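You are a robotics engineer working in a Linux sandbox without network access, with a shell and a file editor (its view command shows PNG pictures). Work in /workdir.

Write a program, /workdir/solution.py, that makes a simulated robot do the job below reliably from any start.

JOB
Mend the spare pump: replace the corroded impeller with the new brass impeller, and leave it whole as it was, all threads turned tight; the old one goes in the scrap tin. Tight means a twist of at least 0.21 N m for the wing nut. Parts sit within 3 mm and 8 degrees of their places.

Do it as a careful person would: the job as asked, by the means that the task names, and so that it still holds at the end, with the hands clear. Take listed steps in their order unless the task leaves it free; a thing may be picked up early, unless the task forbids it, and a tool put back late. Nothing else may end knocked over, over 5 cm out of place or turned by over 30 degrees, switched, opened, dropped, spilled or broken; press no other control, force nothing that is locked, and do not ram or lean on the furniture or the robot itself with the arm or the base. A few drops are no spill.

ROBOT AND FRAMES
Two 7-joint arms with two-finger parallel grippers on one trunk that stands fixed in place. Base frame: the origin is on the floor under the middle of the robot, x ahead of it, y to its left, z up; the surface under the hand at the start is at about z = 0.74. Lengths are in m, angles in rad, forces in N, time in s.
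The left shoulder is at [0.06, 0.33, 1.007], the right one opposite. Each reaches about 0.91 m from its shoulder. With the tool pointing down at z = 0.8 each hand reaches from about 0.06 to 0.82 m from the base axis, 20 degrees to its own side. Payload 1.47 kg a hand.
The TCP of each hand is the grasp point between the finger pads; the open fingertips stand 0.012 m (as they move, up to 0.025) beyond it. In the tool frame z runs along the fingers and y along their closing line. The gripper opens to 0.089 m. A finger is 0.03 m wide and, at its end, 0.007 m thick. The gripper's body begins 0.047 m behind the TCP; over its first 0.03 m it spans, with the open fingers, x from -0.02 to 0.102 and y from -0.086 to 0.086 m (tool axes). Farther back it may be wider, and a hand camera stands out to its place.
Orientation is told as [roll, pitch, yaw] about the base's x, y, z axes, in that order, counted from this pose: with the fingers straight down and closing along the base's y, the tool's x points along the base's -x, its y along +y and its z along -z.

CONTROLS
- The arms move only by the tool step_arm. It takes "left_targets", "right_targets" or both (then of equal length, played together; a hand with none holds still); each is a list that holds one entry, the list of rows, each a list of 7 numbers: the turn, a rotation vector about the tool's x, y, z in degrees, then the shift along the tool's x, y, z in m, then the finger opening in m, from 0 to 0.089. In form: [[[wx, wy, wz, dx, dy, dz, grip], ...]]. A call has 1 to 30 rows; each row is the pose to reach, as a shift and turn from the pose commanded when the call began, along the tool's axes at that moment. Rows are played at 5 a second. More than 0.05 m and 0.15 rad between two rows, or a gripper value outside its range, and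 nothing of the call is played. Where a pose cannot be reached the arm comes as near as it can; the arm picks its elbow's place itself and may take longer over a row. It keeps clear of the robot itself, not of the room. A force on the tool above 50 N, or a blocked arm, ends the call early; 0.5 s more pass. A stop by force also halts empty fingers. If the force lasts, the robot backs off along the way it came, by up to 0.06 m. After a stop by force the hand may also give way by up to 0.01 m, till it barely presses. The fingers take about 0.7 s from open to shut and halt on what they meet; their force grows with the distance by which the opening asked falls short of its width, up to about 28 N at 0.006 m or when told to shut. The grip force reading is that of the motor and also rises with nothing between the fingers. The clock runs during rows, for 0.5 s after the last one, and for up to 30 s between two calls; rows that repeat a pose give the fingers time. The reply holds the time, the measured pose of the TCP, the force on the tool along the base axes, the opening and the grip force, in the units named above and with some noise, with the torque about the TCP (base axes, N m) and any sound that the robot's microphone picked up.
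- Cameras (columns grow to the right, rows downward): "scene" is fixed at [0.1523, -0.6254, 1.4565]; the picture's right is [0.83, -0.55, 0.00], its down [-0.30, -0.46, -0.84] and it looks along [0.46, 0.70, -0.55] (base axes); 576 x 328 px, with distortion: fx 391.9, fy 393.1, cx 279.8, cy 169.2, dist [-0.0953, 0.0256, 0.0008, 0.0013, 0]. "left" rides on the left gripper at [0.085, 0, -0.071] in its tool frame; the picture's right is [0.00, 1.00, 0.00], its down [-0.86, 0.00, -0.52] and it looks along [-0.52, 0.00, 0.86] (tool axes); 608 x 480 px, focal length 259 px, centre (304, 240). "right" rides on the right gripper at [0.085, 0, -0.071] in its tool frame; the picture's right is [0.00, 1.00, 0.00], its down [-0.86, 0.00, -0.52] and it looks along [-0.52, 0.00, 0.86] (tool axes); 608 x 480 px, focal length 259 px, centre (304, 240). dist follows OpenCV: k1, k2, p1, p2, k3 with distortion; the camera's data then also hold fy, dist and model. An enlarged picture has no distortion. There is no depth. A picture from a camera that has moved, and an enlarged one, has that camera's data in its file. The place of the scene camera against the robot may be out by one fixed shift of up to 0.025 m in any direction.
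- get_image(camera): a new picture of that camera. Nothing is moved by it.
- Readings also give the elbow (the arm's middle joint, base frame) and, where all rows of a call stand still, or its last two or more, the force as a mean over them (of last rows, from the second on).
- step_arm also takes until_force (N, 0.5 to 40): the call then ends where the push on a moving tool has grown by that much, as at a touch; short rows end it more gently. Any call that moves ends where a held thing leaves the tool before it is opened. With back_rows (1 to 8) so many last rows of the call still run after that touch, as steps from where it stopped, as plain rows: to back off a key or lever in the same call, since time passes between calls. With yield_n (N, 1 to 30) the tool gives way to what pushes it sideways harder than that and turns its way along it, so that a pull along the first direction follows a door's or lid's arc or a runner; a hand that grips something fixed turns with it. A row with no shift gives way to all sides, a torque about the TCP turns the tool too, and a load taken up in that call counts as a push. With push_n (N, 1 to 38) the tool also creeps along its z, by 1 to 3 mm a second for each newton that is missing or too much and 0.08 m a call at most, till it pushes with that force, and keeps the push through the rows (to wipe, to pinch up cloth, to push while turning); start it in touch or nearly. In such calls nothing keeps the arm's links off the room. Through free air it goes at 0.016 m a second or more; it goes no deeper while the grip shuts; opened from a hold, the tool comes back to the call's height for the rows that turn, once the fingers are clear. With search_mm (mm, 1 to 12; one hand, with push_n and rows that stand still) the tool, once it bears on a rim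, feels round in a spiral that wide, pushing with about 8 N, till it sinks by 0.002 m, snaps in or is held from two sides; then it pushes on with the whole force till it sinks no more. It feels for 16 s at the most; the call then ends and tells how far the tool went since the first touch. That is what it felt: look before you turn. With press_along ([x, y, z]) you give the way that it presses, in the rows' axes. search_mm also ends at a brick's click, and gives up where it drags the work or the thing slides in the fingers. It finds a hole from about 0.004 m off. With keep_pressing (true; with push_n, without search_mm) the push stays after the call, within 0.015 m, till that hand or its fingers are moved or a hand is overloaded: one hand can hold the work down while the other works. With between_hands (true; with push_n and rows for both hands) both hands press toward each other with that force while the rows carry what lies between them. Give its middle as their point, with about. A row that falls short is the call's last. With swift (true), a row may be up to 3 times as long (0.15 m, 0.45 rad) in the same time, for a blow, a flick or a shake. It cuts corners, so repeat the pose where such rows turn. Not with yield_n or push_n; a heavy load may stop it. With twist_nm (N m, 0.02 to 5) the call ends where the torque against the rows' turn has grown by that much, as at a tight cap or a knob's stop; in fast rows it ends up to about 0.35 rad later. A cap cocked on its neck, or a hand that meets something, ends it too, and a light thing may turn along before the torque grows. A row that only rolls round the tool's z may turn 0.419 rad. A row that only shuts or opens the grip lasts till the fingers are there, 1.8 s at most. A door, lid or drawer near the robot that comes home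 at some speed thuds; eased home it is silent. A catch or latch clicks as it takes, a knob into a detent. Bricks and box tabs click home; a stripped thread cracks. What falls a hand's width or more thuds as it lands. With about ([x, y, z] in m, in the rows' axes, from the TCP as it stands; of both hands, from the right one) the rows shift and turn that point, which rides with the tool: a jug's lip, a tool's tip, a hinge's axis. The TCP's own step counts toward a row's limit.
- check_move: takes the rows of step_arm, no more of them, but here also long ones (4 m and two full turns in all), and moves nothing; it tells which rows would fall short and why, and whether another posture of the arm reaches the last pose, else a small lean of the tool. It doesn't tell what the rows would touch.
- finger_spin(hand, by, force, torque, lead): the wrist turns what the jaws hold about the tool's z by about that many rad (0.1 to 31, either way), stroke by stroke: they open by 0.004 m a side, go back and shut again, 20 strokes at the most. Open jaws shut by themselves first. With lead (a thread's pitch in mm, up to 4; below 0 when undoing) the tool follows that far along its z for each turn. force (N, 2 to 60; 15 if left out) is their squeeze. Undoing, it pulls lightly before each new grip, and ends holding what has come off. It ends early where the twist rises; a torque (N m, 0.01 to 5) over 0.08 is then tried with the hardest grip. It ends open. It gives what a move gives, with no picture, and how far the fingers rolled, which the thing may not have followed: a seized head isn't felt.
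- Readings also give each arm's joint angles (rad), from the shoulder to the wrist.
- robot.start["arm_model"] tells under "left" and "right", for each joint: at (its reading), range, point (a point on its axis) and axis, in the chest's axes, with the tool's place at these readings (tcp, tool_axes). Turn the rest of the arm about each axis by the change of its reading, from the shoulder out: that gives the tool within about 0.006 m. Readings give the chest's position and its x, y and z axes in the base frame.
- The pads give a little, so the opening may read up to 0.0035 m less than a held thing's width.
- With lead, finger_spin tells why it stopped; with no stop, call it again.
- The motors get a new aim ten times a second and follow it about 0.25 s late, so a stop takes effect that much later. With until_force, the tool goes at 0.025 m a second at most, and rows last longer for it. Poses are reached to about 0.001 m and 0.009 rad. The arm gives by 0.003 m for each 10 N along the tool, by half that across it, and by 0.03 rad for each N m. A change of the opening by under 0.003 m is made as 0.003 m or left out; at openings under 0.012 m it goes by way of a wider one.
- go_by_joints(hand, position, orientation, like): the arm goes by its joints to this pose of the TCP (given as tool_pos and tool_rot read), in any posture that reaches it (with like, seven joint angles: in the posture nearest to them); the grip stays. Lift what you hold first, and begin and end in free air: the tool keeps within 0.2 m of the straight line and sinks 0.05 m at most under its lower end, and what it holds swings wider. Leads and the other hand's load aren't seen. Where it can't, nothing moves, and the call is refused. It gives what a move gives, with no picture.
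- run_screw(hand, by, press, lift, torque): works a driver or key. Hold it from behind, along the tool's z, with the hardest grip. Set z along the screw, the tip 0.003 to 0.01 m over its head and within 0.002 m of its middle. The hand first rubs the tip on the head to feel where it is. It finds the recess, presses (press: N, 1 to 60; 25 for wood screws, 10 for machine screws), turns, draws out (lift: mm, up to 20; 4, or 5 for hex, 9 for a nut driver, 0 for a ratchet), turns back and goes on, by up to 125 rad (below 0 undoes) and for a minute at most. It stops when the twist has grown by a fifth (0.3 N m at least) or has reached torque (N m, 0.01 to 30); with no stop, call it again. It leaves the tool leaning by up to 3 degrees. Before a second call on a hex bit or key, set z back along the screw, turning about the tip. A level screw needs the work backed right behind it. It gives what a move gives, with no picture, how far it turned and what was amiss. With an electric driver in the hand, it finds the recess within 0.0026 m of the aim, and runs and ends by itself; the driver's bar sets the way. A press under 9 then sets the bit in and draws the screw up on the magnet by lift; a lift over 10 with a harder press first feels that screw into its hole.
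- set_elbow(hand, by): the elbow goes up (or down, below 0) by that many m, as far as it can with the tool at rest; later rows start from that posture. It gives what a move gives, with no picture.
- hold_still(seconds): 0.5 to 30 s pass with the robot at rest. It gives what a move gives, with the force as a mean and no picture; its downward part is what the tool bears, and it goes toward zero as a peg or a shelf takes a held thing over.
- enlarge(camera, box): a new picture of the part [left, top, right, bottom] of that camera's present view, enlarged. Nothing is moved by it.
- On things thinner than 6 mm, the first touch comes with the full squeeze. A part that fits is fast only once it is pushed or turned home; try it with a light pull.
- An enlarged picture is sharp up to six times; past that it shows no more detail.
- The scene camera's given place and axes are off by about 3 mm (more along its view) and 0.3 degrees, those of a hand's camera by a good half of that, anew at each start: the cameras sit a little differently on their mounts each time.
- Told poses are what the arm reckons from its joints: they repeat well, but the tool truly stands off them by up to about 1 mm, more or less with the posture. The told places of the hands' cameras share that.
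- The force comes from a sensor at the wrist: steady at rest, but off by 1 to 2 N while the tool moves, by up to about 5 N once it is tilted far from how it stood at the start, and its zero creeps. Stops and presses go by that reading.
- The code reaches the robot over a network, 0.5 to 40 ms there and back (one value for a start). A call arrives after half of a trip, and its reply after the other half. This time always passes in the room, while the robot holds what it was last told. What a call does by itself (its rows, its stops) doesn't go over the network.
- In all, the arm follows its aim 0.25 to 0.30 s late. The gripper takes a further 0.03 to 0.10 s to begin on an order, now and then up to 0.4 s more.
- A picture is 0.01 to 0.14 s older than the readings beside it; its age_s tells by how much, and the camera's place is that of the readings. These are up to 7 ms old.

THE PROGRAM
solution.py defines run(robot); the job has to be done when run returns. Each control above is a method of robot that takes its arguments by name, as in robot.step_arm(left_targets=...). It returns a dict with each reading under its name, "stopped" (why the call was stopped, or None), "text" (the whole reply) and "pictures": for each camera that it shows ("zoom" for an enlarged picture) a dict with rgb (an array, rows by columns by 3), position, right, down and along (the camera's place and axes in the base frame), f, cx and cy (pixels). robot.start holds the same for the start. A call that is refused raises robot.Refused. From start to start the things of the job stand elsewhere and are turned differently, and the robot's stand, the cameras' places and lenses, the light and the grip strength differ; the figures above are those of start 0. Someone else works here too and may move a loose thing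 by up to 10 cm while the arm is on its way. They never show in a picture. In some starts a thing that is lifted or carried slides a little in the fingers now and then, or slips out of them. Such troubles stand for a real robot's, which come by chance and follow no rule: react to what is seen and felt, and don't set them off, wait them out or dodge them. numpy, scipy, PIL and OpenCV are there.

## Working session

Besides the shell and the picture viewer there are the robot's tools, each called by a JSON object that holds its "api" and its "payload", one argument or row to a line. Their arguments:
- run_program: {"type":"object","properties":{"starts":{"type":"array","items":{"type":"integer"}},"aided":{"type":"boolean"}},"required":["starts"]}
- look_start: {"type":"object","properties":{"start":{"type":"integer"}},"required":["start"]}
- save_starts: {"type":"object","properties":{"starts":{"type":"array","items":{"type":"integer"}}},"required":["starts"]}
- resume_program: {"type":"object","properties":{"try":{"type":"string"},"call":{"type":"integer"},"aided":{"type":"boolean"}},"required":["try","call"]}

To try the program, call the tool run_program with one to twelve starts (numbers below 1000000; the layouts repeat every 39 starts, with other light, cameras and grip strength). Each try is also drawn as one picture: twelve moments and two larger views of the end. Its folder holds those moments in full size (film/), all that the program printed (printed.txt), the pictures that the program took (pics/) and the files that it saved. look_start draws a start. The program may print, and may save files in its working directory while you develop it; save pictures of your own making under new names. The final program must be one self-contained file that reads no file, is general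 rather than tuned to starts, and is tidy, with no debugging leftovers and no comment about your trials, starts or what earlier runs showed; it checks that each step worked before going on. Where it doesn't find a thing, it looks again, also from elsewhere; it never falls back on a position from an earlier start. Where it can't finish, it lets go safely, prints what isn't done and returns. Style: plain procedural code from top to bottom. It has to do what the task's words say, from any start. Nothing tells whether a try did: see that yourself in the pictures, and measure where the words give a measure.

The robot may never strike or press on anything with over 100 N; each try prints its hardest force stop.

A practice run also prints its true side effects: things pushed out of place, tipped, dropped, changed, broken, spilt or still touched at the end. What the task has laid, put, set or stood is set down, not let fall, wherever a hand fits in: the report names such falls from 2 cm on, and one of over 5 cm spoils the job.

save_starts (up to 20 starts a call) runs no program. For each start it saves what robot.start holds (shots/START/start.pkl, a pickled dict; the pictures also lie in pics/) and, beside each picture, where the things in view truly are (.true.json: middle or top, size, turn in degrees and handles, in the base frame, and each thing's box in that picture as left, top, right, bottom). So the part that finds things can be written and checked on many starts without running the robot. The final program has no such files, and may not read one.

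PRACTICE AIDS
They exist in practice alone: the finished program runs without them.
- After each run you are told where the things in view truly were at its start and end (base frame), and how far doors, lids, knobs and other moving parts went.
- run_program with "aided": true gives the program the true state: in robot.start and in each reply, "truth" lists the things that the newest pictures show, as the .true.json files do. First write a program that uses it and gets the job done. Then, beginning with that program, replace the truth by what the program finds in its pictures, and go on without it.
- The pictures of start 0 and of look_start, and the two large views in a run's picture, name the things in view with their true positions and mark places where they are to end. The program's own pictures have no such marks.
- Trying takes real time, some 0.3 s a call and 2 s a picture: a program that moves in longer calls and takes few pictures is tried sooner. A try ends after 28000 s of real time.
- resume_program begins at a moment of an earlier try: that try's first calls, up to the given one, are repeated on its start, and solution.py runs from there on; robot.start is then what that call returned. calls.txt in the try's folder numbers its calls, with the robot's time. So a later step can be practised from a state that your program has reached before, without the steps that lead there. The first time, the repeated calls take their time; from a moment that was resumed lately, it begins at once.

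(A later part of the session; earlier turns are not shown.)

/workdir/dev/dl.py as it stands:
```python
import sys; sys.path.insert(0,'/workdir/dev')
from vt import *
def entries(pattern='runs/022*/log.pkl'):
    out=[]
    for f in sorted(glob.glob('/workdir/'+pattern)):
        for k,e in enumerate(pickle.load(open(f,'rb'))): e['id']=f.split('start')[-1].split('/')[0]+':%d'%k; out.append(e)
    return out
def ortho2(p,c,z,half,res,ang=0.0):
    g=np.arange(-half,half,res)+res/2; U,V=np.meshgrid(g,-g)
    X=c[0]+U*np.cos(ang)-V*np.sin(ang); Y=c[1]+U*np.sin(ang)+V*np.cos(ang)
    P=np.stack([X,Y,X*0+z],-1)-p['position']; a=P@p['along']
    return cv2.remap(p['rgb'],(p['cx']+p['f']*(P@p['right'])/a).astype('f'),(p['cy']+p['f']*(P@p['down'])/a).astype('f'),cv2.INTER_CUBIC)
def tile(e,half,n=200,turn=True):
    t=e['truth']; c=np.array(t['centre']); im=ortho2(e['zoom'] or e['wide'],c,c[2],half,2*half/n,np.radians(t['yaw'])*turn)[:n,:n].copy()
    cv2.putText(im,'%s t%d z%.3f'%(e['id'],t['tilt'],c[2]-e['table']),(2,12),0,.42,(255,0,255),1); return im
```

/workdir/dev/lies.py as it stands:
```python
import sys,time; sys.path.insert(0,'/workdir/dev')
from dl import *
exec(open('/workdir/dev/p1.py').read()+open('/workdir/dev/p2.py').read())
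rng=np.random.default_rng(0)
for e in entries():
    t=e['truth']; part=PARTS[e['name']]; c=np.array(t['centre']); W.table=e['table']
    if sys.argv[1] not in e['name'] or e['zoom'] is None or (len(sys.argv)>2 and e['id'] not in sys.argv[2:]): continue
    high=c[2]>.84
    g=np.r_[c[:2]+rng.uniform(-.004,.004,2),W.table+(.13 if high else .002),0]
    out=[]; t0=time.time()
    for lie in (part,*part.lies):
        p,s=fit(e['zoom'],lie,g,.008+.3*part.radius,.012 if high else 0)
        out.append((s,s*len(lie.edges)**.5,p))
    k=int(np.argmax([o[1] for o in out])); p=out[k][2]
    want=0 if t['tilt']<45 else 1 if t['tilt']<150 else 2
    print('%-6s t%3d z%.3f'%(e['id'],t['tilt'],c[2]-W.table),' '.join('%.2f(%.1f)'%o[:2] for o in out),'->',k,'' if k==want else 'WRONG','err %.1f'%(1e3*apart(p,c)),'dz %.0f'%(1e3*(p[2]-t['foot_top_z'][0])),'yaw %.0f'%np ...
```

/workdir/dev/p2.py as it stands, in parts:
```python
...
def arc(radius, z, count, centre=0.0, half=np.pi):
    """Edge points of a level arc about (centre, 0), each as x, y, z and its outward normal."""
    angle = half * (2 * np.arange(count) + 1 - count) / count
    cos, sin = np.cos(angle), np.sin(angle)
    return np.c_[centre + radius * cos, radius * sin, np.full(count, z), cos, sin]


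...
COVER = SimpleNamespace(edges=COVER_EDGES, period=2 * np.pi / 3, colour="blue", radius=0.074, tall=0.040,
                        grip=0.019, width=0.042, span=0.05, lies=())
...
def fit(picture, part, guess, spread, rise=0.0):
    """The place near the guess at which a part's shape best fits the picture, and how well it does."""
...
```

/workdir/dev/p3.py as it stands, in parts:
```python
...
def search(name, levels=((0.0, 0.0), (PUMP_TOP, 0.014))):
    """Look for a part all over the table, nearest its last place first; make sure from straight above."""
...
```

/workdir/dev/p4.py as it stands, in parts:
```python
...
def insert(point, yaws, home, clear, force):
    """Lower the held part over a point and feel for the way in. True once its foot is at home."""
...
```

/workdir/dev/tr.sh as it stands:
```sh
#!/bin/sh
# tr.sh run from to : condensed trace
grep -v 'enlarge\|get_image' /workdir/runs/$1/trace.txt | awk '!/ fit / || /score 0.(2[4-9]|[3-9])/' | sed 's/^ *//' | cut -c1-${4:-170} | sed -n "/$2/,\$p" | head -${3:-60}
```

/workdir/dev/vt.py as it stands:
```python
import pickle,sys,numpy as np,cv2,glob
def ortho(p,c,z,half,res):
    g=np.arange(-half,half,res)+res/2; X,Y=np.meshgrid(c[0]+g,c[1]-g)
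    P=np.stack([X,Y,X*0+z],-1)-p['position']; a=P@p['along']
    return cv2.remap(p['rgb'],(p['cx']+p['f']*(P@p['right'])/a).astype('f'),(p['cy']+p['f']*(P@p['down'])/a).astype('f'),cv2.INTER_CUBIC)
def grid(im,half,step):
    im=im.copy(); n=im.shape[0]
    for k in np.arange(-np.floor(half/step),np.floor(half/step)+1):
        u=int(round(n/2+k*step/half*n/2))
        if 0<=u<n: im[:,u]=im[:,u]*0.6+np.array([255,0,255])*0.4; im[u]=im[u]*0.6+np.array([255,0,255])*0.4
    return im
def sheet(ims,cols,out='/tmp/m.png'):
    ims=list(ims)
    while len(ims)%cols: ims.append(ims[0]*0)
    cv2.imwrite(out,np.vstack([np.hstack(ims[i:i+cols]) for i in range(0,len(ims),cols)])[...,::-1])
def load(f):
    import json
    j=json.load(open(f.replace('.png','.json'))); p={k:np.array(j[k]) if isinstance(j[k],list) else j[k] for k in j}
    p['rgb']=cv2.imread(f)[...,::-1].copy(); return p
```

```bash
cd /workdir; dev/tr.sh 024_start4 "DROP cover" 3; sed -n '/DROP cover/,$p' runs/024_start4/trace.txt | grep " fit " | cut -c1-150 | head -12;  sed -n '/DROP shaft/,$p' runs/024_start16/trace.txt | grep "DROP\|< search\|rescue_plan (\|back_on_stud [TF]\|stands_free [TF]\|HELD\|! rescue"  | sed 's/^ *//' | cut -c1-150; dev/tr.sh 024_start16 "DROP shaft" 24
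```

```text
DROP cover [0.0002 0.0002 0.2061 0.0000 0.0000 4.3682]
#202 t457 l n1  p 0.6802 0.1493 0.9463 l 0.003 -0.001 y 4.369 F -0.2 -0.4 -0.4 Mz -0.01 w 0.0000 q 0.8 -0.9 1.23 
! set_down Trouble the cover slipped out of the fingers
   fit COVER [0.7094 0.1487 0.8693 2.9901] score 0.24 TRUE [0.71, 0.147, 0.909] foot 0.861 yaw -99 tilt 26
   fit COVER [0.7098 0.1487 0.8690 2.9850] score 0.17 TRUE [0.71, 0.147, 0.909] foot 0.861 yaw -99 tilt 26
   fit COVER [0.6779 0.1488 0.8583 3.1421] score 0.29 TRUE [0.71, 0.147, 0.909] foot 0.861 yaw -99 tilt 26
   fit COVER [0.6798 0.1489 0.8589 3.1446] score 0.23 TRUE [0.71, 0.147, 0.909] foot 0.861 yaw -99 tilt 26
   fit COVER [0.7007 0.1433 0.8530 3.0509] score 0.14 TRUE [0.71, 0.147, 0.909] foot 0.861 yaw -99 tilt 26
   fit COVER [0.6615 0.0713 0.8909 2.2122] score 0.14 TRUE [0.71, 0.147, 0.909] foot 0.861 yaw -99 tilt 26
   fit COVER [0.6601 0.0645 0.7404 3.2384] score 0.16 TRUE [0.71, 0.147, 0.909] foot 0.861 yaw -99 tilt 26
   fit COVER [0.6736 0.2245 0.8878 2.2629] score 0.16 TRUE [0.71, 0.147, 0.909] foot 0.861 yaw -99 tilt 26
   fit COVER [0.6488 0.2843 0.7404 3.8794] score 0.10 TRUE [0.71, 0.147, 0.909] foot 0.861 yaw -99 tilt 26
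   fit COVER [0.6525 0.2826 0.7404 2.5999] score 0.11 TRUE [0.71, 0.147, 0.909] foot 0.861 yaw -99 tilt 26
   fit COVER [0.7120 0.1624 0.8583 3.1675] score 0.14 TRUE [0.71, 0.147, 0.909] foot 0.861 yaw -99 tilt 26
   fit COVER [0.6349 -0.0110 0.7404 2.4200] score 0.10 TRUE [0.71, 0.147, 0.909] foot 0.861 yaw -99 tilt 26
DROP shaft cap [-0.0132 0.0101 0.2100 0.0000 0.0000 3.1416]
< search CAP_ON_SIDE[0.6102 0.1761 0.7395 6.2817]0.27
< rescue_plan (left,[0.6102 0.1841 0.7500 -0.6000 0.0000 1.5708],(0.6000,0.0080))
< search CAP_ASLANT[0.6144 0.1752 0.7395 7.8286]0.25
< rescue_plan (left,[0.6144 0.1832 0.7468 -0.3600 0.0000 4.7124],(-0.3600,-0.0080))
< search CAP_ASLANT[0.7401 0.1217 0.8594 9.4399]0.34
< rescue_plan (left,[0.7478 0.1238 0.8553 0.0311 -0.1159 3.4034],(0.1200,-0.0080))
< search CAP_ASLANT[0.7044 0.1530 0.9021 13.5961]0.29
< rescue_plan (left,[0.7004 0.1460 0.8620 0.5196 -0.3000 4.1888],(0.6000,0.0080))
< search CAP_ASLANT[0.6143 0.1751 0.7395 14.1254]0.25
< rescue_plan (left,[0.6143 0.1831 0.7468 -0.3600 0.0000 1.5708],(0.3600,0.0080))
< search CAP_ON_SIDE[0.6832 0.0442 0.8926 11.0610]0.26
< rescue_plan (right,[0.6832 0.0362 0.8620 0.6000 -0.0000 4.7124],(0.6000,0.0080))
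< search CAP_ASLANT[0.6695 0.0305 0.8388 15.6548]0.33
< rescue_plan (left,[0.6675 0.0228 0.8535 -0.0000 0.0000 1.3090],(0.0000,-0.0080))
< search CAP_ON_SIDE[0.7399 0.0831 0.8732 17.2798]0.37
< rescue_plan (left,[0.7468 0.0791 0.8553 -0.0600 -0.1039 2.6180],(0.1200,-0.0080))
DROP shaft cap [-0.0132 0.0101 0.2100 0.0000 0.0000 3.1416]
#287 t586 l n1  p 0.6682 0.1100 0.9499 l 0.002 -0.002 y 3.143 F -0.4 0.9 -0.1 Mz 0.01 w 0.0000 q 0.7 -0.6 0.17 
! set_down Trouble the shaft cap slipped out of the fingers
! park Trouble the shaft cap slipped out of the fingers
! take_off Trouble the shaft cap slipped out of the fingers
> recover shaft cap
> search shaft cap
#288 t588 l n3  p 0.6632 0.1100 1.0396 l 0.002 -0.004 y 3.143 F -0.1 1.0 -0.4 Mz 0.01 w 0.0000 q 0.6 -0.5 0.23 
fit CAP_ON_SIDE [0.6164 0.0241 0.7395 1.5786] score 0.26 TRUE [-0.14, 0.226, 0.009] foot -0.003 yaw -62 tilt 87
fit CAP_ASLANT [0.6639 0.1772 0.7395 3.0336] score 0.24 TRUE [-0.14, 0.226, 0.009] foot -0.003 yaw -62 tilt 87
fit CAP_ON_SIDE [0.6149 0.1764 0.7395 6.2817] score 0.36 TRUE [-0.14, 0.226, 0.009] foot -0.003 yaw -62 tilt 87
fit CAP_ASLANT [0.6160 0.1744 0.7395 4.7173] score 0.30 TRUE [-0.14, 0.226, 0.009] foot -0.003 yaw -62 tilt 87
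fit CAP_ASLANT [0.6161 0.1742 0.7395 4.7329] score 0.29 TRUE [-0.14, 0.226, 0.009] foot -0.003 yaw -62 tilt 87
fit CAP_ON_SIDE [0.7460 0.0237 0.7395 1.5629] score 0.28 TRUE [-0.14, 0.226, 0.009] foot -0.003 yaw -62 tilt 87
fit CAP_ASLANT [0.7468 0.0269 0.7395 6.2680] score 0.28 TRUE [-0.14, 0.226, 0.009] foot -0.003 yaw -62 tilt 87
fit CAP_ON_SIDE [0.6879 0.1533 0.8611 1.5004] score 0.24 TRUE [-0.14, 0.226, 0.009] foot -0.003 yaw -62 tilt 87
fit CAP_ON_SIDE [0.6611 0.1509 0.8670 6.2661] score 0.31 TRUE [-0.14, 0.226, 0.009] foot -0.003 yaw -62 tilt 87
fit CAP_ON_SIDE [0.7438 0.1580 0.8501 4.7036] score 0.26 TRUE [-0.14, 0.226, 0.009] foot -0.003 yaw -62 tilt 87
fit CAP_ON_SIDE [0.6570 0.0548 0.8574 6.2817] score 0.32 TRUE [-0.14, 0.226, 0.009] foot -0.003 yaw -62 tilt 87
fit CAP_ASLANT [0.6579 0.0534 0.8512 6.2817] score 0.24 TRUE [-0.14, 0.226, 0.009] foot -0.003 yaw -62 tilt 87
fit CAP_ON_SIDE [0.6877 0.0525 0.8616 1.6098] score 0.24 TRUE [-0.14, 0.226, 0.009] foot -0.003 yaw -62 tilt 87
fit CAP_ON_SIDE [0.7444 0.0684 0.8664 0.0161] score 0.26 TRUE [-0.14, 0.226, 0.009] foot -0.003 yaw -62 tilt 87
fit CAP_ASLANT [0.7414 0.0684 0.8658 6.2680] score 0.25 TRUE [-0.14, 0.226, 0.009] foot -0.003 yaw -62 tilt 87
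#302 t624 l n4  p 0.5341 0.1773 0.9497 l 0.002 -0.002 y 3.143 F -0.2 0.8 -0.2 Mz 0.01 w 0.0000 q 0.9 -0.6 0.26 
```

```bash
cd /workdir; cat > dev/vs.py <<'EOF'
import re,sys,glob,numpy as np
# verification fits (those that follow a move inside search): scores of all shapes, and the truth
for f in sorted(glob.glob(sys.argv[1]+'/trace.txt')):
    L=open(f).read().split('\n'); ins=False; prevmove=False; i=0
    for i,l in enumerate(L):
        if '> search' in l: ins=True
        if '< search' in l or '! search' in l: ins=False
        if ins and ' enlarge ' in l and re.search(r'#\d+ t\d',L[i-1]):
            fits=[]; j=i+1
            while ' fit ' in L[j]: fits.append(L[j]); j+=1
            if not fits or sys.argv[2] not in fits[0]: continue
            out=[]
            for x in fits:
                m=re.search(r'fit (\w+) \[(\S+) (\S+) (\S+) \S+\] score (\S+)(?: TRUE \[(\S+), (\S+), (\S+)\].*tilt (\d+))?',x)
                d=np.hypot(float(m[2])-float(m[6]),float(m[3])-float(m[7])) if m[6] else 9
                out.append(m[5]+('*' if d<.008 else ' '))
            print('T' if '*' in ''.join(out) else 'F','tilt',m[9],'z',m[8],'fitz',m[4][:5],*out,f.split('/')[1][4:],re.search(r'#\d+',l)[0])
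EOF
for k in NUT CAP COVER CORR; do echo == $k; python3 dev/vs.py 'runs/024*' $k | sort -k1,1r -k3,3n | awk '$1=="T" || n++<22'; done; dev/tr.sh 024_start3 "#100 " 12
```

```text
== NUT
T tilt 0 z 0.75 fitz 0.738 0.40* 0.12  0.09* start13 #221
T tilt 0 z 0.75 fitz 0.738 0.46* 0.14  0.08* start0 #78
T tilt 0 z 0.75 fitz 0.739 0.37* 0.12  0.12* start16 #171
T tilt 0 z 0.75 fitz 0.739 0.40* 0.12* 0.11* start12 #181
T tilt 0 z 0.75 fitz 0.739 0.41* 0.12  0.10* start20 #247
T tilt 0 z 0.75 fitz 0.739 0.41* 0.12  0.10* start23 #196
T tilt 0 z 0.75 fitz 0.739 0.42* 0.11* 0.12* start8 #75
T tilt 0 z 0.75 fitz 0.739 0.42* 0.13* 0.14* start20 #136
T tilt 0 z 0.75 fitz 0.739 0.43* 0.09* 0.12* start8 #127
T tilt 0 z 0.75 fitz 0.739 0.43* 0.11* 0.11* start9 #126
T tilt 0 z 0.75 fitz 0.739 0.43* 0.11* 0.13  start8 #199
T tilt 0 z 0.75 fitz 0.739 0.43* 0.13* 0.13* start5 #121
T tilt 0 z 0.75 fitz 0.739 0.44* 0.10* 0.09* start16 #226
T tilt 0 z 0.75 fitz 0.739 0.45* 0.11* 0.11* start9 #178
T tilt 0 z 0.75 fitz 0.739 0.45* 0.11* 0.14* start5 #150
T tilt 0 z 0.75 fitz 0.739 0.46* 0.10* 0.10* start9 #71
T tilt 0 z 0.75 fitz 0.739 0.47* 0.12  0.09* start5 #250
T tilt 0 z 0.75 fitz 0.739 0.47* 0.13  0.09* start23 #100
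T tilt 0 z 0.75 fitz 0.739 0.48* 0.09* 0.13* start12 #161
T tilt 0 z 0.75 fitz 0.740 0.43* 0.12* 0.12* start4 #73
T tilt 0 z 0.75 fitz 0.740 0.44* 0.11* 0.11* start4 #145
T tilt 0 z 0.884 fitz 0.880 0.50* 0.16  0.18  start16 #146
T tilt 90 z 0.747 fitz 0.738 0.12* 0.40* 0.25* start13 #190
T tilt 90 z 0.747 fitz 0.739 0.10* 0.37* 0.13  start20 #224
T tilt 90 z 0.747 fitz 0.739 0.11* 0.41* 0.24* start16 #118
T tilt 90 z 0.747 fitz 0.740 0.11* 0.37* 0.24* start3 #75
T tilt 90 z 0.747 fitz 0.740 0.13* 0.33* 0.23* start3 #96
T tilt 90 z 0.753 fitz 0.739 0.17  0.47* 0.27* start20 #192
T tilt 90 z 0.881 fitz 0.865 0.12* 0.39* 0.23* start13 #159
T tilt 120 z 0.747 fitz 0.740 0.10* 0.26* 0.31* start3 #275
T tilt 120 z 0.747 fitz 0.740 0.12  0.27* 0.33* start3 #250
T tilt 120 z 0.747 fitz 0.740 0.13  0.26* 0.28* start3 #113
T tilt 120 z 0.747 fitz 0.740 0.14  0.27* 0.28* start3 #167
T tilt 120 z 0.747 fitz 0.740 0.14  0.27* 0.30* start3 #221
T tilt 120 z 0.747 fitz 0.740 0.14  0.28* 0.33* start3 #304
T tilt 120 z 0.747 fitz 0.740 0.14* 0.27* 0.27* start3 #196
T tilt 120 z 0.747 fitz 0.740 0.15  0.27* 0.28* start3 #145
T tilt 180 z 0.75 fitz 0.739 0.31* 0.11* 0.15* start1 #118
F tilt 0 z 0.75 fitz 0.739 0.11  0.09  0.08  start16 #153
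F tilt 0 z 0.75 fitz 0.739 0.24  0.10  0.12  start8 #183
F tilt 0 z 0.884 fitz 0.739 0.09  0.16  0.13  start5 #96
F tilt 0 z 0.884 fitz 0.739 0.09  0.17  0.13  start16 #148
F tilt 0 z 0.884 fitz 0.739 0.11  0.14  0.12  start16 #150
F tilt 0 z 0.884 fitz 0.739 0.20  0.11  0.11  start20 #120
F tilt 0 z 0.884 fitz 0.880 0.14  0.15  0.17  start4 #129
F tilt None z None fitz 0.739 0.29  0.11  0.08  start1 #144
== CAP
T tilt 0 z 0.748 fitz 0.738 0.55* 0.18* 0.25* 0.39* start0 #212
T tilt 0 z 0.748 fitz 0.739 0.59* 0.16* 0.30* 0.42* start5 #299
T tilt 0 z 0.748 fitz 0.739 0.59* 0.17* 0.28* 0.42* start9 #325
T tilt 0 z 0.748 fitz 0.739 0.60* 0.18* 0.28* 0.43* start8 #267
T tilt 0 z 0.748 fitz 0.739 0.62* 0.17* 0.28* 0.44* start12 #252
T tilt 0 z 0.89 fitz 0.875 0.52* 0.23  0.30* 0.37* start12 #229
T tilt 90 z 0.749 fitz 0.739 0.25* 0.45* 0.31* 0.15* start9 #297
T tilt 90 z 0.749 fitz 0.739 0.25* 0.46* 0.31* 0.19* start9 #276
T tilt 180 z 0.748 fitz 0.739 0.62* 0.16* 0.24* 0.58* start9 #249
F tilt 87 z 0.009 fitz 0.739 0.07  0.11  0.11  0.05  start16 #429
F tilt 87 z 0.009 fitz 0.739 0.07  0.12  0.10  0.07  start16 #431
F tilt 87 z 0.009 fitz 0.739 0.08  0.11  0.11  0.05  start16 #326
F tilt 87 z 0.009 fitz 0.739 0.15  0.27  0.26  0.18  start16 #303
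F tilt 87 z 0.009 fitz 0.739 0.16  0.22  0.25  0.16  start16 #407
F tilt 87 z 0.009 fitz 0.739 0.17  0.21  0.25  0.16  start16 #328
F tilt 87 z 0.009 fitz 0.838 0.13  0.23  0.33  0.10  start16 #463
F tilt 87 z 0.009 fitz 0.860 0.22  0.28  0.34  0.15  start16 #353
F tilt 87 z 0.009 fitz 0.870 0.18  0.37  0.33  0.14  start16 #488
F tilt 87 z 0.009 fitz 0.899 0.18  0.26  0.29  0.12  start16 #433
F tilt 87 z 0.009 fitz 0.902 0.19  0.19  0.29  0.14  start16 #380
== COVER
T tilt 26 z 0.909 fitz 0.869 0.17* start4 #208
T tilt 26 z 0.909 fitz 0.869 0.19* start4 #271
F tilt 0 z 0.76 fitz 0.739 0.48  start16 #271
F tilt 0 z 0.76 fitz 0.739 0.48  start8 #238
F tilt 0 z 0.76 fitz 0.739 0.49  start20 #291
F tilt 0 z 0.76 fitz 0.739 0.51  start9 #218
F tilt 0 z 0.886 fitz 0.863 0.49  start16 #246
F tilt 0 z 0.886 fitz 0.864 0.47  start8 #218
F tilt 0 z 0.886 fitz 0.864 0.50  start9 #197
F tilt 0 z 0.906 fitz 0.884 0.51  start20 #268
F tilt 26 z 0.909 fitz 0.857 0.22  start4 #276
F tilt 26 z 0.909 fitz 0.858 0.23  start4 #213
== CORR
T tilt 0 z 0.754 fitz 0.738 0.53* start13 #298
T tilt 0 z 0.754 fitz 0.739 0.50* start23 #270
T tilt 0 z 0.754 fitz 0.739 0.51* start5 #340
T tilt 0 z 0.754 fitz 0.739 0.52* start9 #394
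T tilt 0 z 0.754 fitz 0.739 0.53* start20 #353
T tilt 0 z 0.754 fitz 0.739 0.53* start20 #375
T tilt 0 z 0.758 fitz 0.739 0.51* start9 #371
T tilt 0 z 0.866 fitz 0.863 0.48* start13 #277
T tilt 0 z 0.866 fitz 0.863 0.49* start5 #318
T tilt 0 z 0.866 fitz 0.864 0.48* start20 #333
T tilt 0 z 0.866 fitz 0.866 0.48* start23 #250
F tilt None z None fitz 0.739 0.48  start1 #264
F tilt None z None fitz 0.870 0.33  start1 #242
#100 t201 r n19  p 0.4096 0.0123 0.9492 l -0.006 -0.004 y 5.724 F 0.0 0.2 0.1 Mz 0.00 w 0.0484 q 0.6 0.2 -1.79 
#101 t202 r n3  p 0.4095 0.0119 0.9490 l -0.007 -0.004 y 5.721 F 0.2 0.1 -0.2 Mz 0.01 w 0.0484 q 0.6 0.2 -1.79 
#102 t203 r n3  p 0.4087 0.0120 0.9504 l 0.005 0.003 y 5.721 F 0.0 0.4 -0.2 Mz 0.00 w 0.0484 q 0.6 0.2 -1.80 
#103 t210 r n25 {'until_force': 4.0} p 0.4082 0.0132 0.7722 l 0.004 0.003 y 5.730 F -0.1 0.3 0.0 Mz 0.01 w 0.0484 q 0.6 0.2 -1.74 
#104 t214 r n16 {'until_force': 4.0} p 0.4083 0.0127 0.7424 l 0.004 0.003 y 5.730 F 0.1 0.3 0.1 Mz 0.01 w 0.0484 q 0.6 0.2 -1.72 
#105 t215 r n1  p 0.4082 0.0127 0.7423 l 0.004 0.003 y 5.730 F -0.1 0.3 0.0 Mz 0.01 w 0.0307 q 0.6 0.2 -1.72 
#106 t218 r n9 {'until_force': 15.0} p 0.4079 0.0125 0.7675 l 0.004 0.003 y 5.730 F -0.1 0.3 -0.4 Mz 0.00 w 0.0307 q 0.6 0.2 -1.73 
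#107 t219 r n6  p 0.4087 0.0115 0.9502 l 0.003 0.004 y 5.730 F -0.1 0.3 -0.3 Mz 0.00 w 0.0307 q 0.5 0.3 -1.81 
> park right
> set_down right [0.4240 -0.0960 0.7404]
#108 t223 r n17  p 0.4237 -0.0778 0.9499 l 0.915 -0.226 y 4.594 F 0.6 -0.7 0.3 Mz 0.11 w 0.0000 q 0.5 -0.2 -2.10 STOP 16: the held thing left the tool; the commanded pose
! set_down Trouble the first wing nut slipped out of the fingers
```

```bash
cd /workdir; sed -i 's/p,s=fit(e\[.zoom.\],lie,g,.008+.3\*part.radius,.012 if high else 0)/r=fit(e["zoom"],lie,g,.008+.3*part.radius,.012 if high else 0); p,s=r.place,r.score/' dev/lies.py; python3 dev/lies.py cap | grep -v "t  0"; ls runs/024_start4/pics | sed -n '/^20[3-9]/p;/^21[0-3]/p;/^27[0-6]/p' | grep png | tr '\n' ' '; grep -n "#20[4-9] \|#21[0-3] " runs/024_start4/trace.txt | cut -c1-90; python3 - <<'EOF'
import sys; sys.path.insert(0,'/workdir/dev')
from dl import *
sheet([cv2.resize(cv2.imread(f),(500,395))[...,::-1] for f in ('runs/024_start4/pics/205_zoom.png','runs/024_start4/pics/208_zoom.png',sorted(glob.glob('runs/024_start1/film/*'))[-1])],3)
EOF
```

```text
1:8    t 69 z0.134 0.20(1.3) 0.23(2.0) 0.41(3.2) 0.18(1.3) -> 2 WRONG err 1.0 dz 1 yaw -39 4.2s
12:4   t 90 z0.009 0.23(1.5) 0.46(4.1) 0.29(2.2) 0.19(1.4) -> 1  err 1.8 dz 4 yaw 91 0.4s
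18:7   t 50 z0.127 0.23(1.5) 0.20(1.8) 0.27(2.1) 0.15(1.1) -> 2 WRONG err 12.0 dz 28 yaw -49 3.9s
3:6    t 90 z0.009 0.20(1.2) 0.41(3.6) 0.27(2.0) 0.16(1.2) -> 1  err 1.3 dz 4 yaw -90 0.3s
3:8    t180 z0.008 0.54(3.4) 0.17(1.5) 0.24(1.9) 0.53(4.0) -> 3 WRONG err 1.3 dz 2 yaw 118 0.4s
3:9    t 90 z0.009 0.23(1.4) 0.42(3.7) 0.27(2.0) 0.17(1.3) -> 1  err 1.4 dz 4 yaw 91 0.4s
4:9    t 90 z0.009 0.21(1.3) 0.41(3.6) 0.26(2.0) 0.18(1.3) -> 1  err 0.3 dz 4 yaw -91 0.4s
4:10   t 90 z0.009 0.22(1.4) 0.48(4.2) 0.31(2.4) 0.17(1.3) -> 1  err 1.1 dz 4 yaw -90 0.4s
4:11   t 90 z0.009 0.21(1.3) 0.44(3.9) 0.24(1.8) 0.17(1.3) -> 1  err 0.4 dz 4 yaw 90 0.4s
4:12   t180 z0.008 0.64(4.0) 0.18(1.6) 0.28(2.1) 0.63(4.7) -> 3 WRONG err 0.9 dz 2 yaw 65 0.4s
7:9    t180 z0.017 0.50(3.2) 0.17(1.5) 0.24(1.9) 0.50(3.8) -> 3 WRONG err 0.9 dz -7 yaw -23 0.4s
9:8    t 87 z0.009 0.23(1.5) 0.39(3.5) 0.30(2.3) 0.16(1.2) -> 1  err 0.4 dz 5 yaw 92 0.4s
9:9    t 90 z0.009 0.22(1.4) 0.45(4.0) 0.24(1.8) 0.18(1.3) -> 1  err 0.9 dz 6 yaw 89 0.4s
272_right.png 273_zoom.png 274_zoom.png 275_zoom.png 407:   #204 t460 l n8  p 0.6757 0.1482 1.0411 l 0.003 -0.007 y 3.319 F -0.7 -0.6 0.5 Mz -0
408:   #205 get_image {'camera': 'left'}
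409:   #206 enlarge {'camera': 'left', 'box': [139, 26, 476, 292]}
411:   #207 t467 l n2  p 0.6511 0.1379 0.9506 l 0.004 -0.000 y 3.320 F -0.5 -0.7 -0.6 Mz -
412:   #208 enlarge {'camera': 'left', 'box': [75, 0, 532, 361]}
414:   #209 t470 l n3  p 0.5752 0.1489 1.0402 l 0.003 -0.003 y 3.320 F -0.1 -0.2 -0.5 Mz 0
415:   #210 get_image {'camera': 'left'}
416:   #211 enlarge {'camera': 'left', 'box': [128, 0, 533, 319]}
418:   #212 t478 l n3  p 0.6205 0.1380 0.9512 l 0.004 -0.000 y 3.320 F -0.4 0.0 0.0 Mz -0.
419:   #213 enlarge {'camera': 'left', 'box': [89, 0, 517, 337]}[ WARN:0@0.007] global loadsave.cpp:275 findDecoder imread_('runs/024_start4/pics/205_zoom.png'): can't open/read file: check file path/integrity
Traceback (most recent call last):
  File "<stdin>", line 3, in <module>
cv2.error: OpenCV(4.12.0) /io/opencv/modules/imgproc/src/resize.cpp:4208: error: (-215:Assertion failed) !ssize.empty() in function 'resize'
```

View /tmp/m.png

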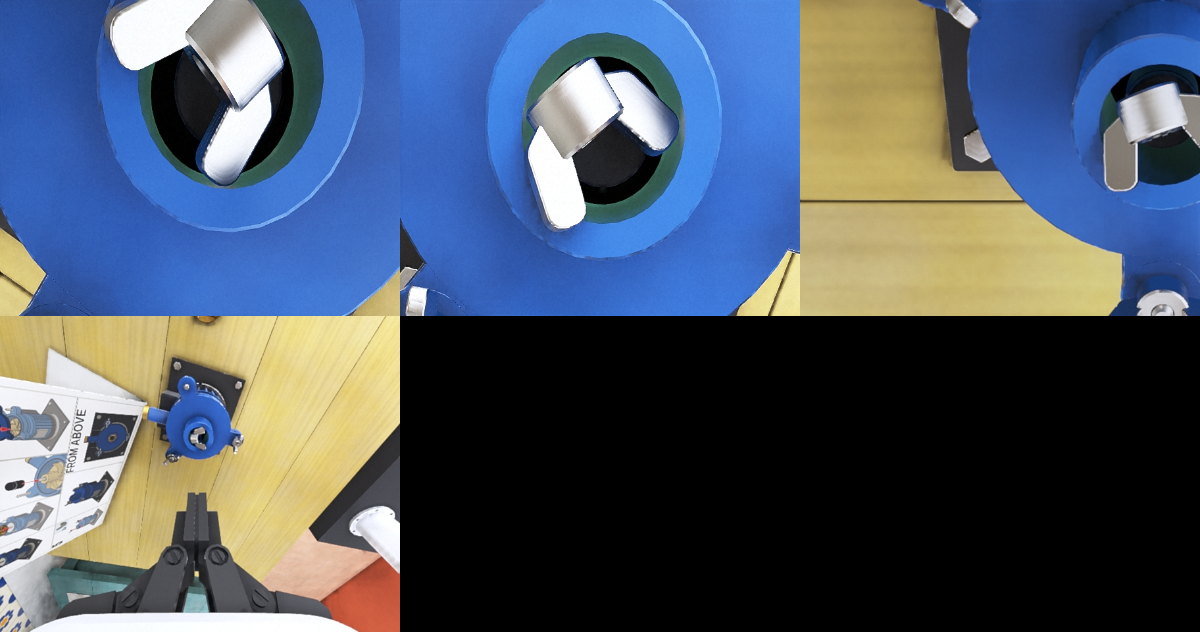

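```bash
cd /workdir; ls runs/024_start4/pics | grep png | tr '\n' ' ' | cut -c1-1500; echo; sed -n '/DROP cover/,$p' runs/024_start4/trace.txt | grep -A1 "#27[1-6] enl" | cut -c1-150; ls runs/024_start1/film; grep -n "DROP\|< search\|stands_free [TF]" runs/024_start1/trace.txt | cut -c1-120; grep -n "#1[12][0-9] " runs/024_start1/trace.txt | sed -n 6,22p | cut -c1-130
```

```text
000_left.png 000_right.png 000_scene.png 005_left.png 006_zoom.png 007_zoom.png 008_zoom.png 009_zoom.png 010_zoom.png 013_zoom.png 017_zoom.png 025_left.png 026_left.png 029_zoom.png 033_zoom.png 084_left.png 085_zoom.png 086_zoom.png 087_zoom.png 088_zoom.png 089_zoom.png 090_zoom.png 091_zoom.png 093_zoom.png 096_zoom.png 098_left.png 100_zoom.png 104_zoom.png 146_left.png 147_zoom.png 148_zoom.png 149_zoom.png 150_zoom.png 151_zoom.png 152_zoom.png 153_zoom.png 154_zoom.png 156_zoom.png 157_zoom.png 158_zoom.png 160_zoom.png 162_zoom.png 165_left.png 166_zoom.png 167_zoom.png 168_zoom.png 169_zoom.png 170_zoom.png 171_zoom.png 172_zoom.png 173_zoom.png 174_zoom.png 175_zoom.png 177_zoom.png 178_zoom.png 181_zoom.png 183_left.png 185_zoom.png 188_zoom.png 224_zoom.png 231_left.png 233_zoom.png 236_zoom.png 247_left.png 248_zoom.png 250_zoom.png 252_left.png 253_zoom.png 255_zoom.png 258_left.png 259_zoom.png 262_right.png 263_zoom.png 266_left.png 267_zoom.png 268_zoom.png 272_right.png 273_zoom.png 274_zoom.png 275_zoom.png 278_left.png 279_zoom.png 280_zoom.png 281_zoom.png 282_zoom.png 284_zoom.png 286_left.png 289_right.png 292_left.png 294_left.png 300_left.png 303_right.png 305_right.png 308_left.png 311_right.png 314_left.png 315_zoom.png 318_zoom.png 320_left.png 321_zoom.png 323_zoom.png 325_left.png 326_zoom.png 329_right.png 330_zoom.png 334_left.png 335_zoom.png 336_zoom.png 339_right.png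 340_zoom.png 341_zoom.png 344_left.png 345_zoom.png 346_zoom.png 347_zoom

   #271 enlarge {'camera': 'left', 'box': [77, 0, 535, 361]}
   fit COVER [0.7103 0.1491 0.8698 2.9876] score 0.19 TRUE [0.71, 0.147, 0.909] foot 0.861 yaw -99 tilt 26
--
   #274 enlarge {'camera': 'left', 'box': [102, 0, 508, 320]}
   fit COVER [0.6787 0.1490 0.8583 3.1421] score 0.33 TRUE [0.71, 0.147, 0.909] foot 0.861 yaw -99 tilt 26
--
   #276 enlarge {'camera': 'left', 'box': [89, 0, 519, 339]}
   fit COVER [0.6793 0.1493 0.8575 3.1497] score 0.22 TRUE [0.71, 0.147, 0.909] foot 0.861 yaw -99 tilt 26
00_0s.png
01_24s.png
02_48s.png
03_80s.png
04_104s.png
05_131s.png
06_171s.png
07_220s.png
08_279s.png
09_371s.png
10_458s.png
11_563s.png
144:    DROP second wing nut [-0.0486 0.1345 0.2100 -0.0038 -0.0107 4.2989]
206:  < search NUT[0.5795 0.2068 0.7391 4.5255]0.31
208:  < stands_free False
264:  < search NUT[0.4560 0.0011 0.7391 3.7286]0.29
266:  < stands_free True
423:    DROP corroded impeller [0.0006 -0.0013 0.2061 0.0000 0.0000 4.1825]
438:  < search CORRODED[0.6809 0.1486 0.8702 3.2677]0.33
473:  < search CORRODED[0.4248 -0.1066 0.7391 3.2622]0.48
475:  < stands_free True
193:   #115 enlarge {'camera': 'left', 'box': [331, 248, 432, 328]}
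197:   #116 enlarge {'camera': 'left', 'box': [372, 220, 473, 300]}
201:   #117 t266 l n5  p 0.5448 0.1294 0.9496 l 0.000 -0.000 y 4.299 F -0.3 0.2 -0.1 Mz 0.01 w 0.0000 q 1.0 -0.7 1.44 
202:   #118 enlarge {'camera': 'left', 'box': [253, 49, 354, 129]}
210:   #119 t267 l n4  p 0.4524 0.0048 1.0392 l 0.001 -0.003 y 4.300 F 0.4 0.7 -0.5 Mz 0.00 w 0.0000 q 1.2 -0.5 1.80 
211:   #120 get_image {'camera': 'left'}
215:   #121 t270 l n8  p 0.5478 0.1978 0.9492 l 0.034 -0.112 y 3.401 F -0.1 0.0 -0.3 Mz 0.00 w 0.0480 q 0.9 -0.7 0.56 
216:   #122 t271 l n3  p 0.5479 0.1983 0.9493 l 0.035 -0.114 y 3.405 F -0.2 -0.2 -0.3 Mz 0.00 w 0.0480 q 0.9 -0.7 0.57 
217:   #123 t278 l n25 {'until_force': 4.0} p 0.5680 0.2042 0.7728 l 0.035 -0.114 y 3.405 F -0.1 0.2 -0.6 Mz 0.00 w 0.0480 q 0.8 -
218:   #124 t282 l n16 {'until_force': 4.0} p 0.5721 0.2049 0.7429 l 0.035 -0.114 y 3.405 F -0.2 -0.1 -0.2 Mz 0.00 w 0.0480 q 0.8 
219:   #125 t283 l n1  p 0.5722 0.2046 0.7429 l 0.035 -0.114 y 3.405 F -0.3 0.1 -0.6 Mz -0.01 w 0.0141 q 0.8 -0.5 0.26 
220:   #126 t286 l n9 {'until_force': 15.0} p 0.5721 0.2051 0.7676 l 0.035 -0.114 y 3.405 F -0.5 0.3 -0.2 Mz -0.02 w 0.0141 q 0.8 
221:   #127 t287 l n6  p 0.5476 0.1983 0.9492 l 0.032 -0.114 y 3.401 F -0.3 -0.2 -0.2 Mz -0.01 w 0.0141 q 1.0 -0.7 0.56 
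224:    #128 t290 l n7  p 0.4426 -0.0017 0.9494 l 0.032 -0.113 y 3.403 F -0.4 0.1 -0.8 Mz -0.01 w 0.0141 q 1.2 -0.4 1.05 
225:    #129 t291 l n6  p 0.4426 -0.0019 0.7838 l 0.032 -0.113 y 3.403 F 0.1 0.2 -0.3 Mz 0.00 w 0.0141 q 1.2 -0.5 0.96 
```

```bash
cd /workdir; cat >> dev/vt.py <<'EOF'
def picmap(run):
    import re
    ns=[int(m[1]) for m in re.finditer(r'#(\d+) (?:enlarge|get_image)',open('/workdir/runs/%s/trace.txt'%run).read())]
    fs=sorted((f for f in glob.glob('/workdir/runs/%s/pics/*.png'%run) if '/000_' not in f),key=lambda f:int(f.split('/')[-1].split('_')[0]))
    return dict(zip(ns,fs))
EOF
python3 - <<'EOF'
import sys; sys.path.insert(0,'/workdir/dev')
from dl import *
exec(open('/workdir/dev/p1.py').read()+open('/workdir/dev/p2.py').read())
m=picmap('024_start4'); m1=picmap('024_start1')
sheet([cv2.resize(cv2.imread(f),(500,395))[...,::-1] for f in (m[206],m[208],m1[118],m1[144],m1[242],m1[264])],3)
R=SimpleNamespace(period=0.0,radius=0.021,edges=np.vstack([arc(0.021,.04,36),arc(.0145,.04,28)]))
import time
for n in (206,208,211,213,271,276):
    p=load(m[n]); t0=time.time()
    for g in ([.70,.149,.87,3.14],):
        r=fit(p,R,np.array(g),.03,.014); print(n,r.place.round(4),'%.2f'%r.score,'%.1fs'%(time.time()-t0))
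for e in entries():
    if e['name']=='cover':
        c=np.array(e['truth']['centre']); hi=c[2]>.84; g=np.r_[c[:2],.87 if hi else .74,0]
        a,b=[fit(e['zoom'],s,g,.03,.014*hi) for s in (COVER,R)]
        print(e['id'],e['truth']['tilt'],'%.2f %.2f'%(a.score,b.score),'%.1f %.1f'%(a.score*len(COVER.edges)**.5,b.score*8),(a.place-b.place)[:3].round(4))
EOF
```

```text
206 [0.7267 0.1431 0.8808 3.14  ] 0.44 0.1s
208 [0.7256 0.1401 0.8685 3.14  ] 0.32 0.1s
211 [0.7116 0.148  0.8811 3.14  ] 0.19 0.1s
213 [0.7346 0.1442 0.857  3.14  ] 0.21 0.1s
271 [0.7274 0.1436 0.8806 3.14  ] 0.41 0.1s
276 [0.7307 0.1429 0.8806 3.14  ] 0.33 0.1s
0:12 28 0.17 0.27 2.0 2.2 [ 0.0009 -0.0012 -0.0118]
1:9 0 0.53 0.56 6.2 4.5 [0.0001 0.     0.    ]
1:10 13 0.29 0.53 3.4 4.2 [-0.0028  0.0088  0.0029]
18:8 8 0.33 0.52 3.9 4.1 [-0.0024  0.0042  0.0038]
18:9 0 0.49 0.54 5.7 4.3 [-0.     -0.0007  0.    ]
3:14 0 0.49 0.55 5.8 4.4 [0.0003 0.0006 0.0004]
3:15 0 0.48 0.52 5.7 4.2 [-0.0001  0.0003  0.0021]
7:15 0 0.50 0.54 5.9 4.4 [-0.0002  0.0004  0.    ]
7:16 0 0.49 0.51 5.7 4.1 [-0.0004  0.0001  0.0013]
8:13 0 0.50 0.53 5.9 4.3 [-0.0001  0.0001  0.    ]
8:14 0 0.51 0.52 5.9 4.2 [-0.0007  0.0003  0.002 ]
9:15 0 0.49 0.56 5.8 4.5 [0.0001 0.0002 0.    ]
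```

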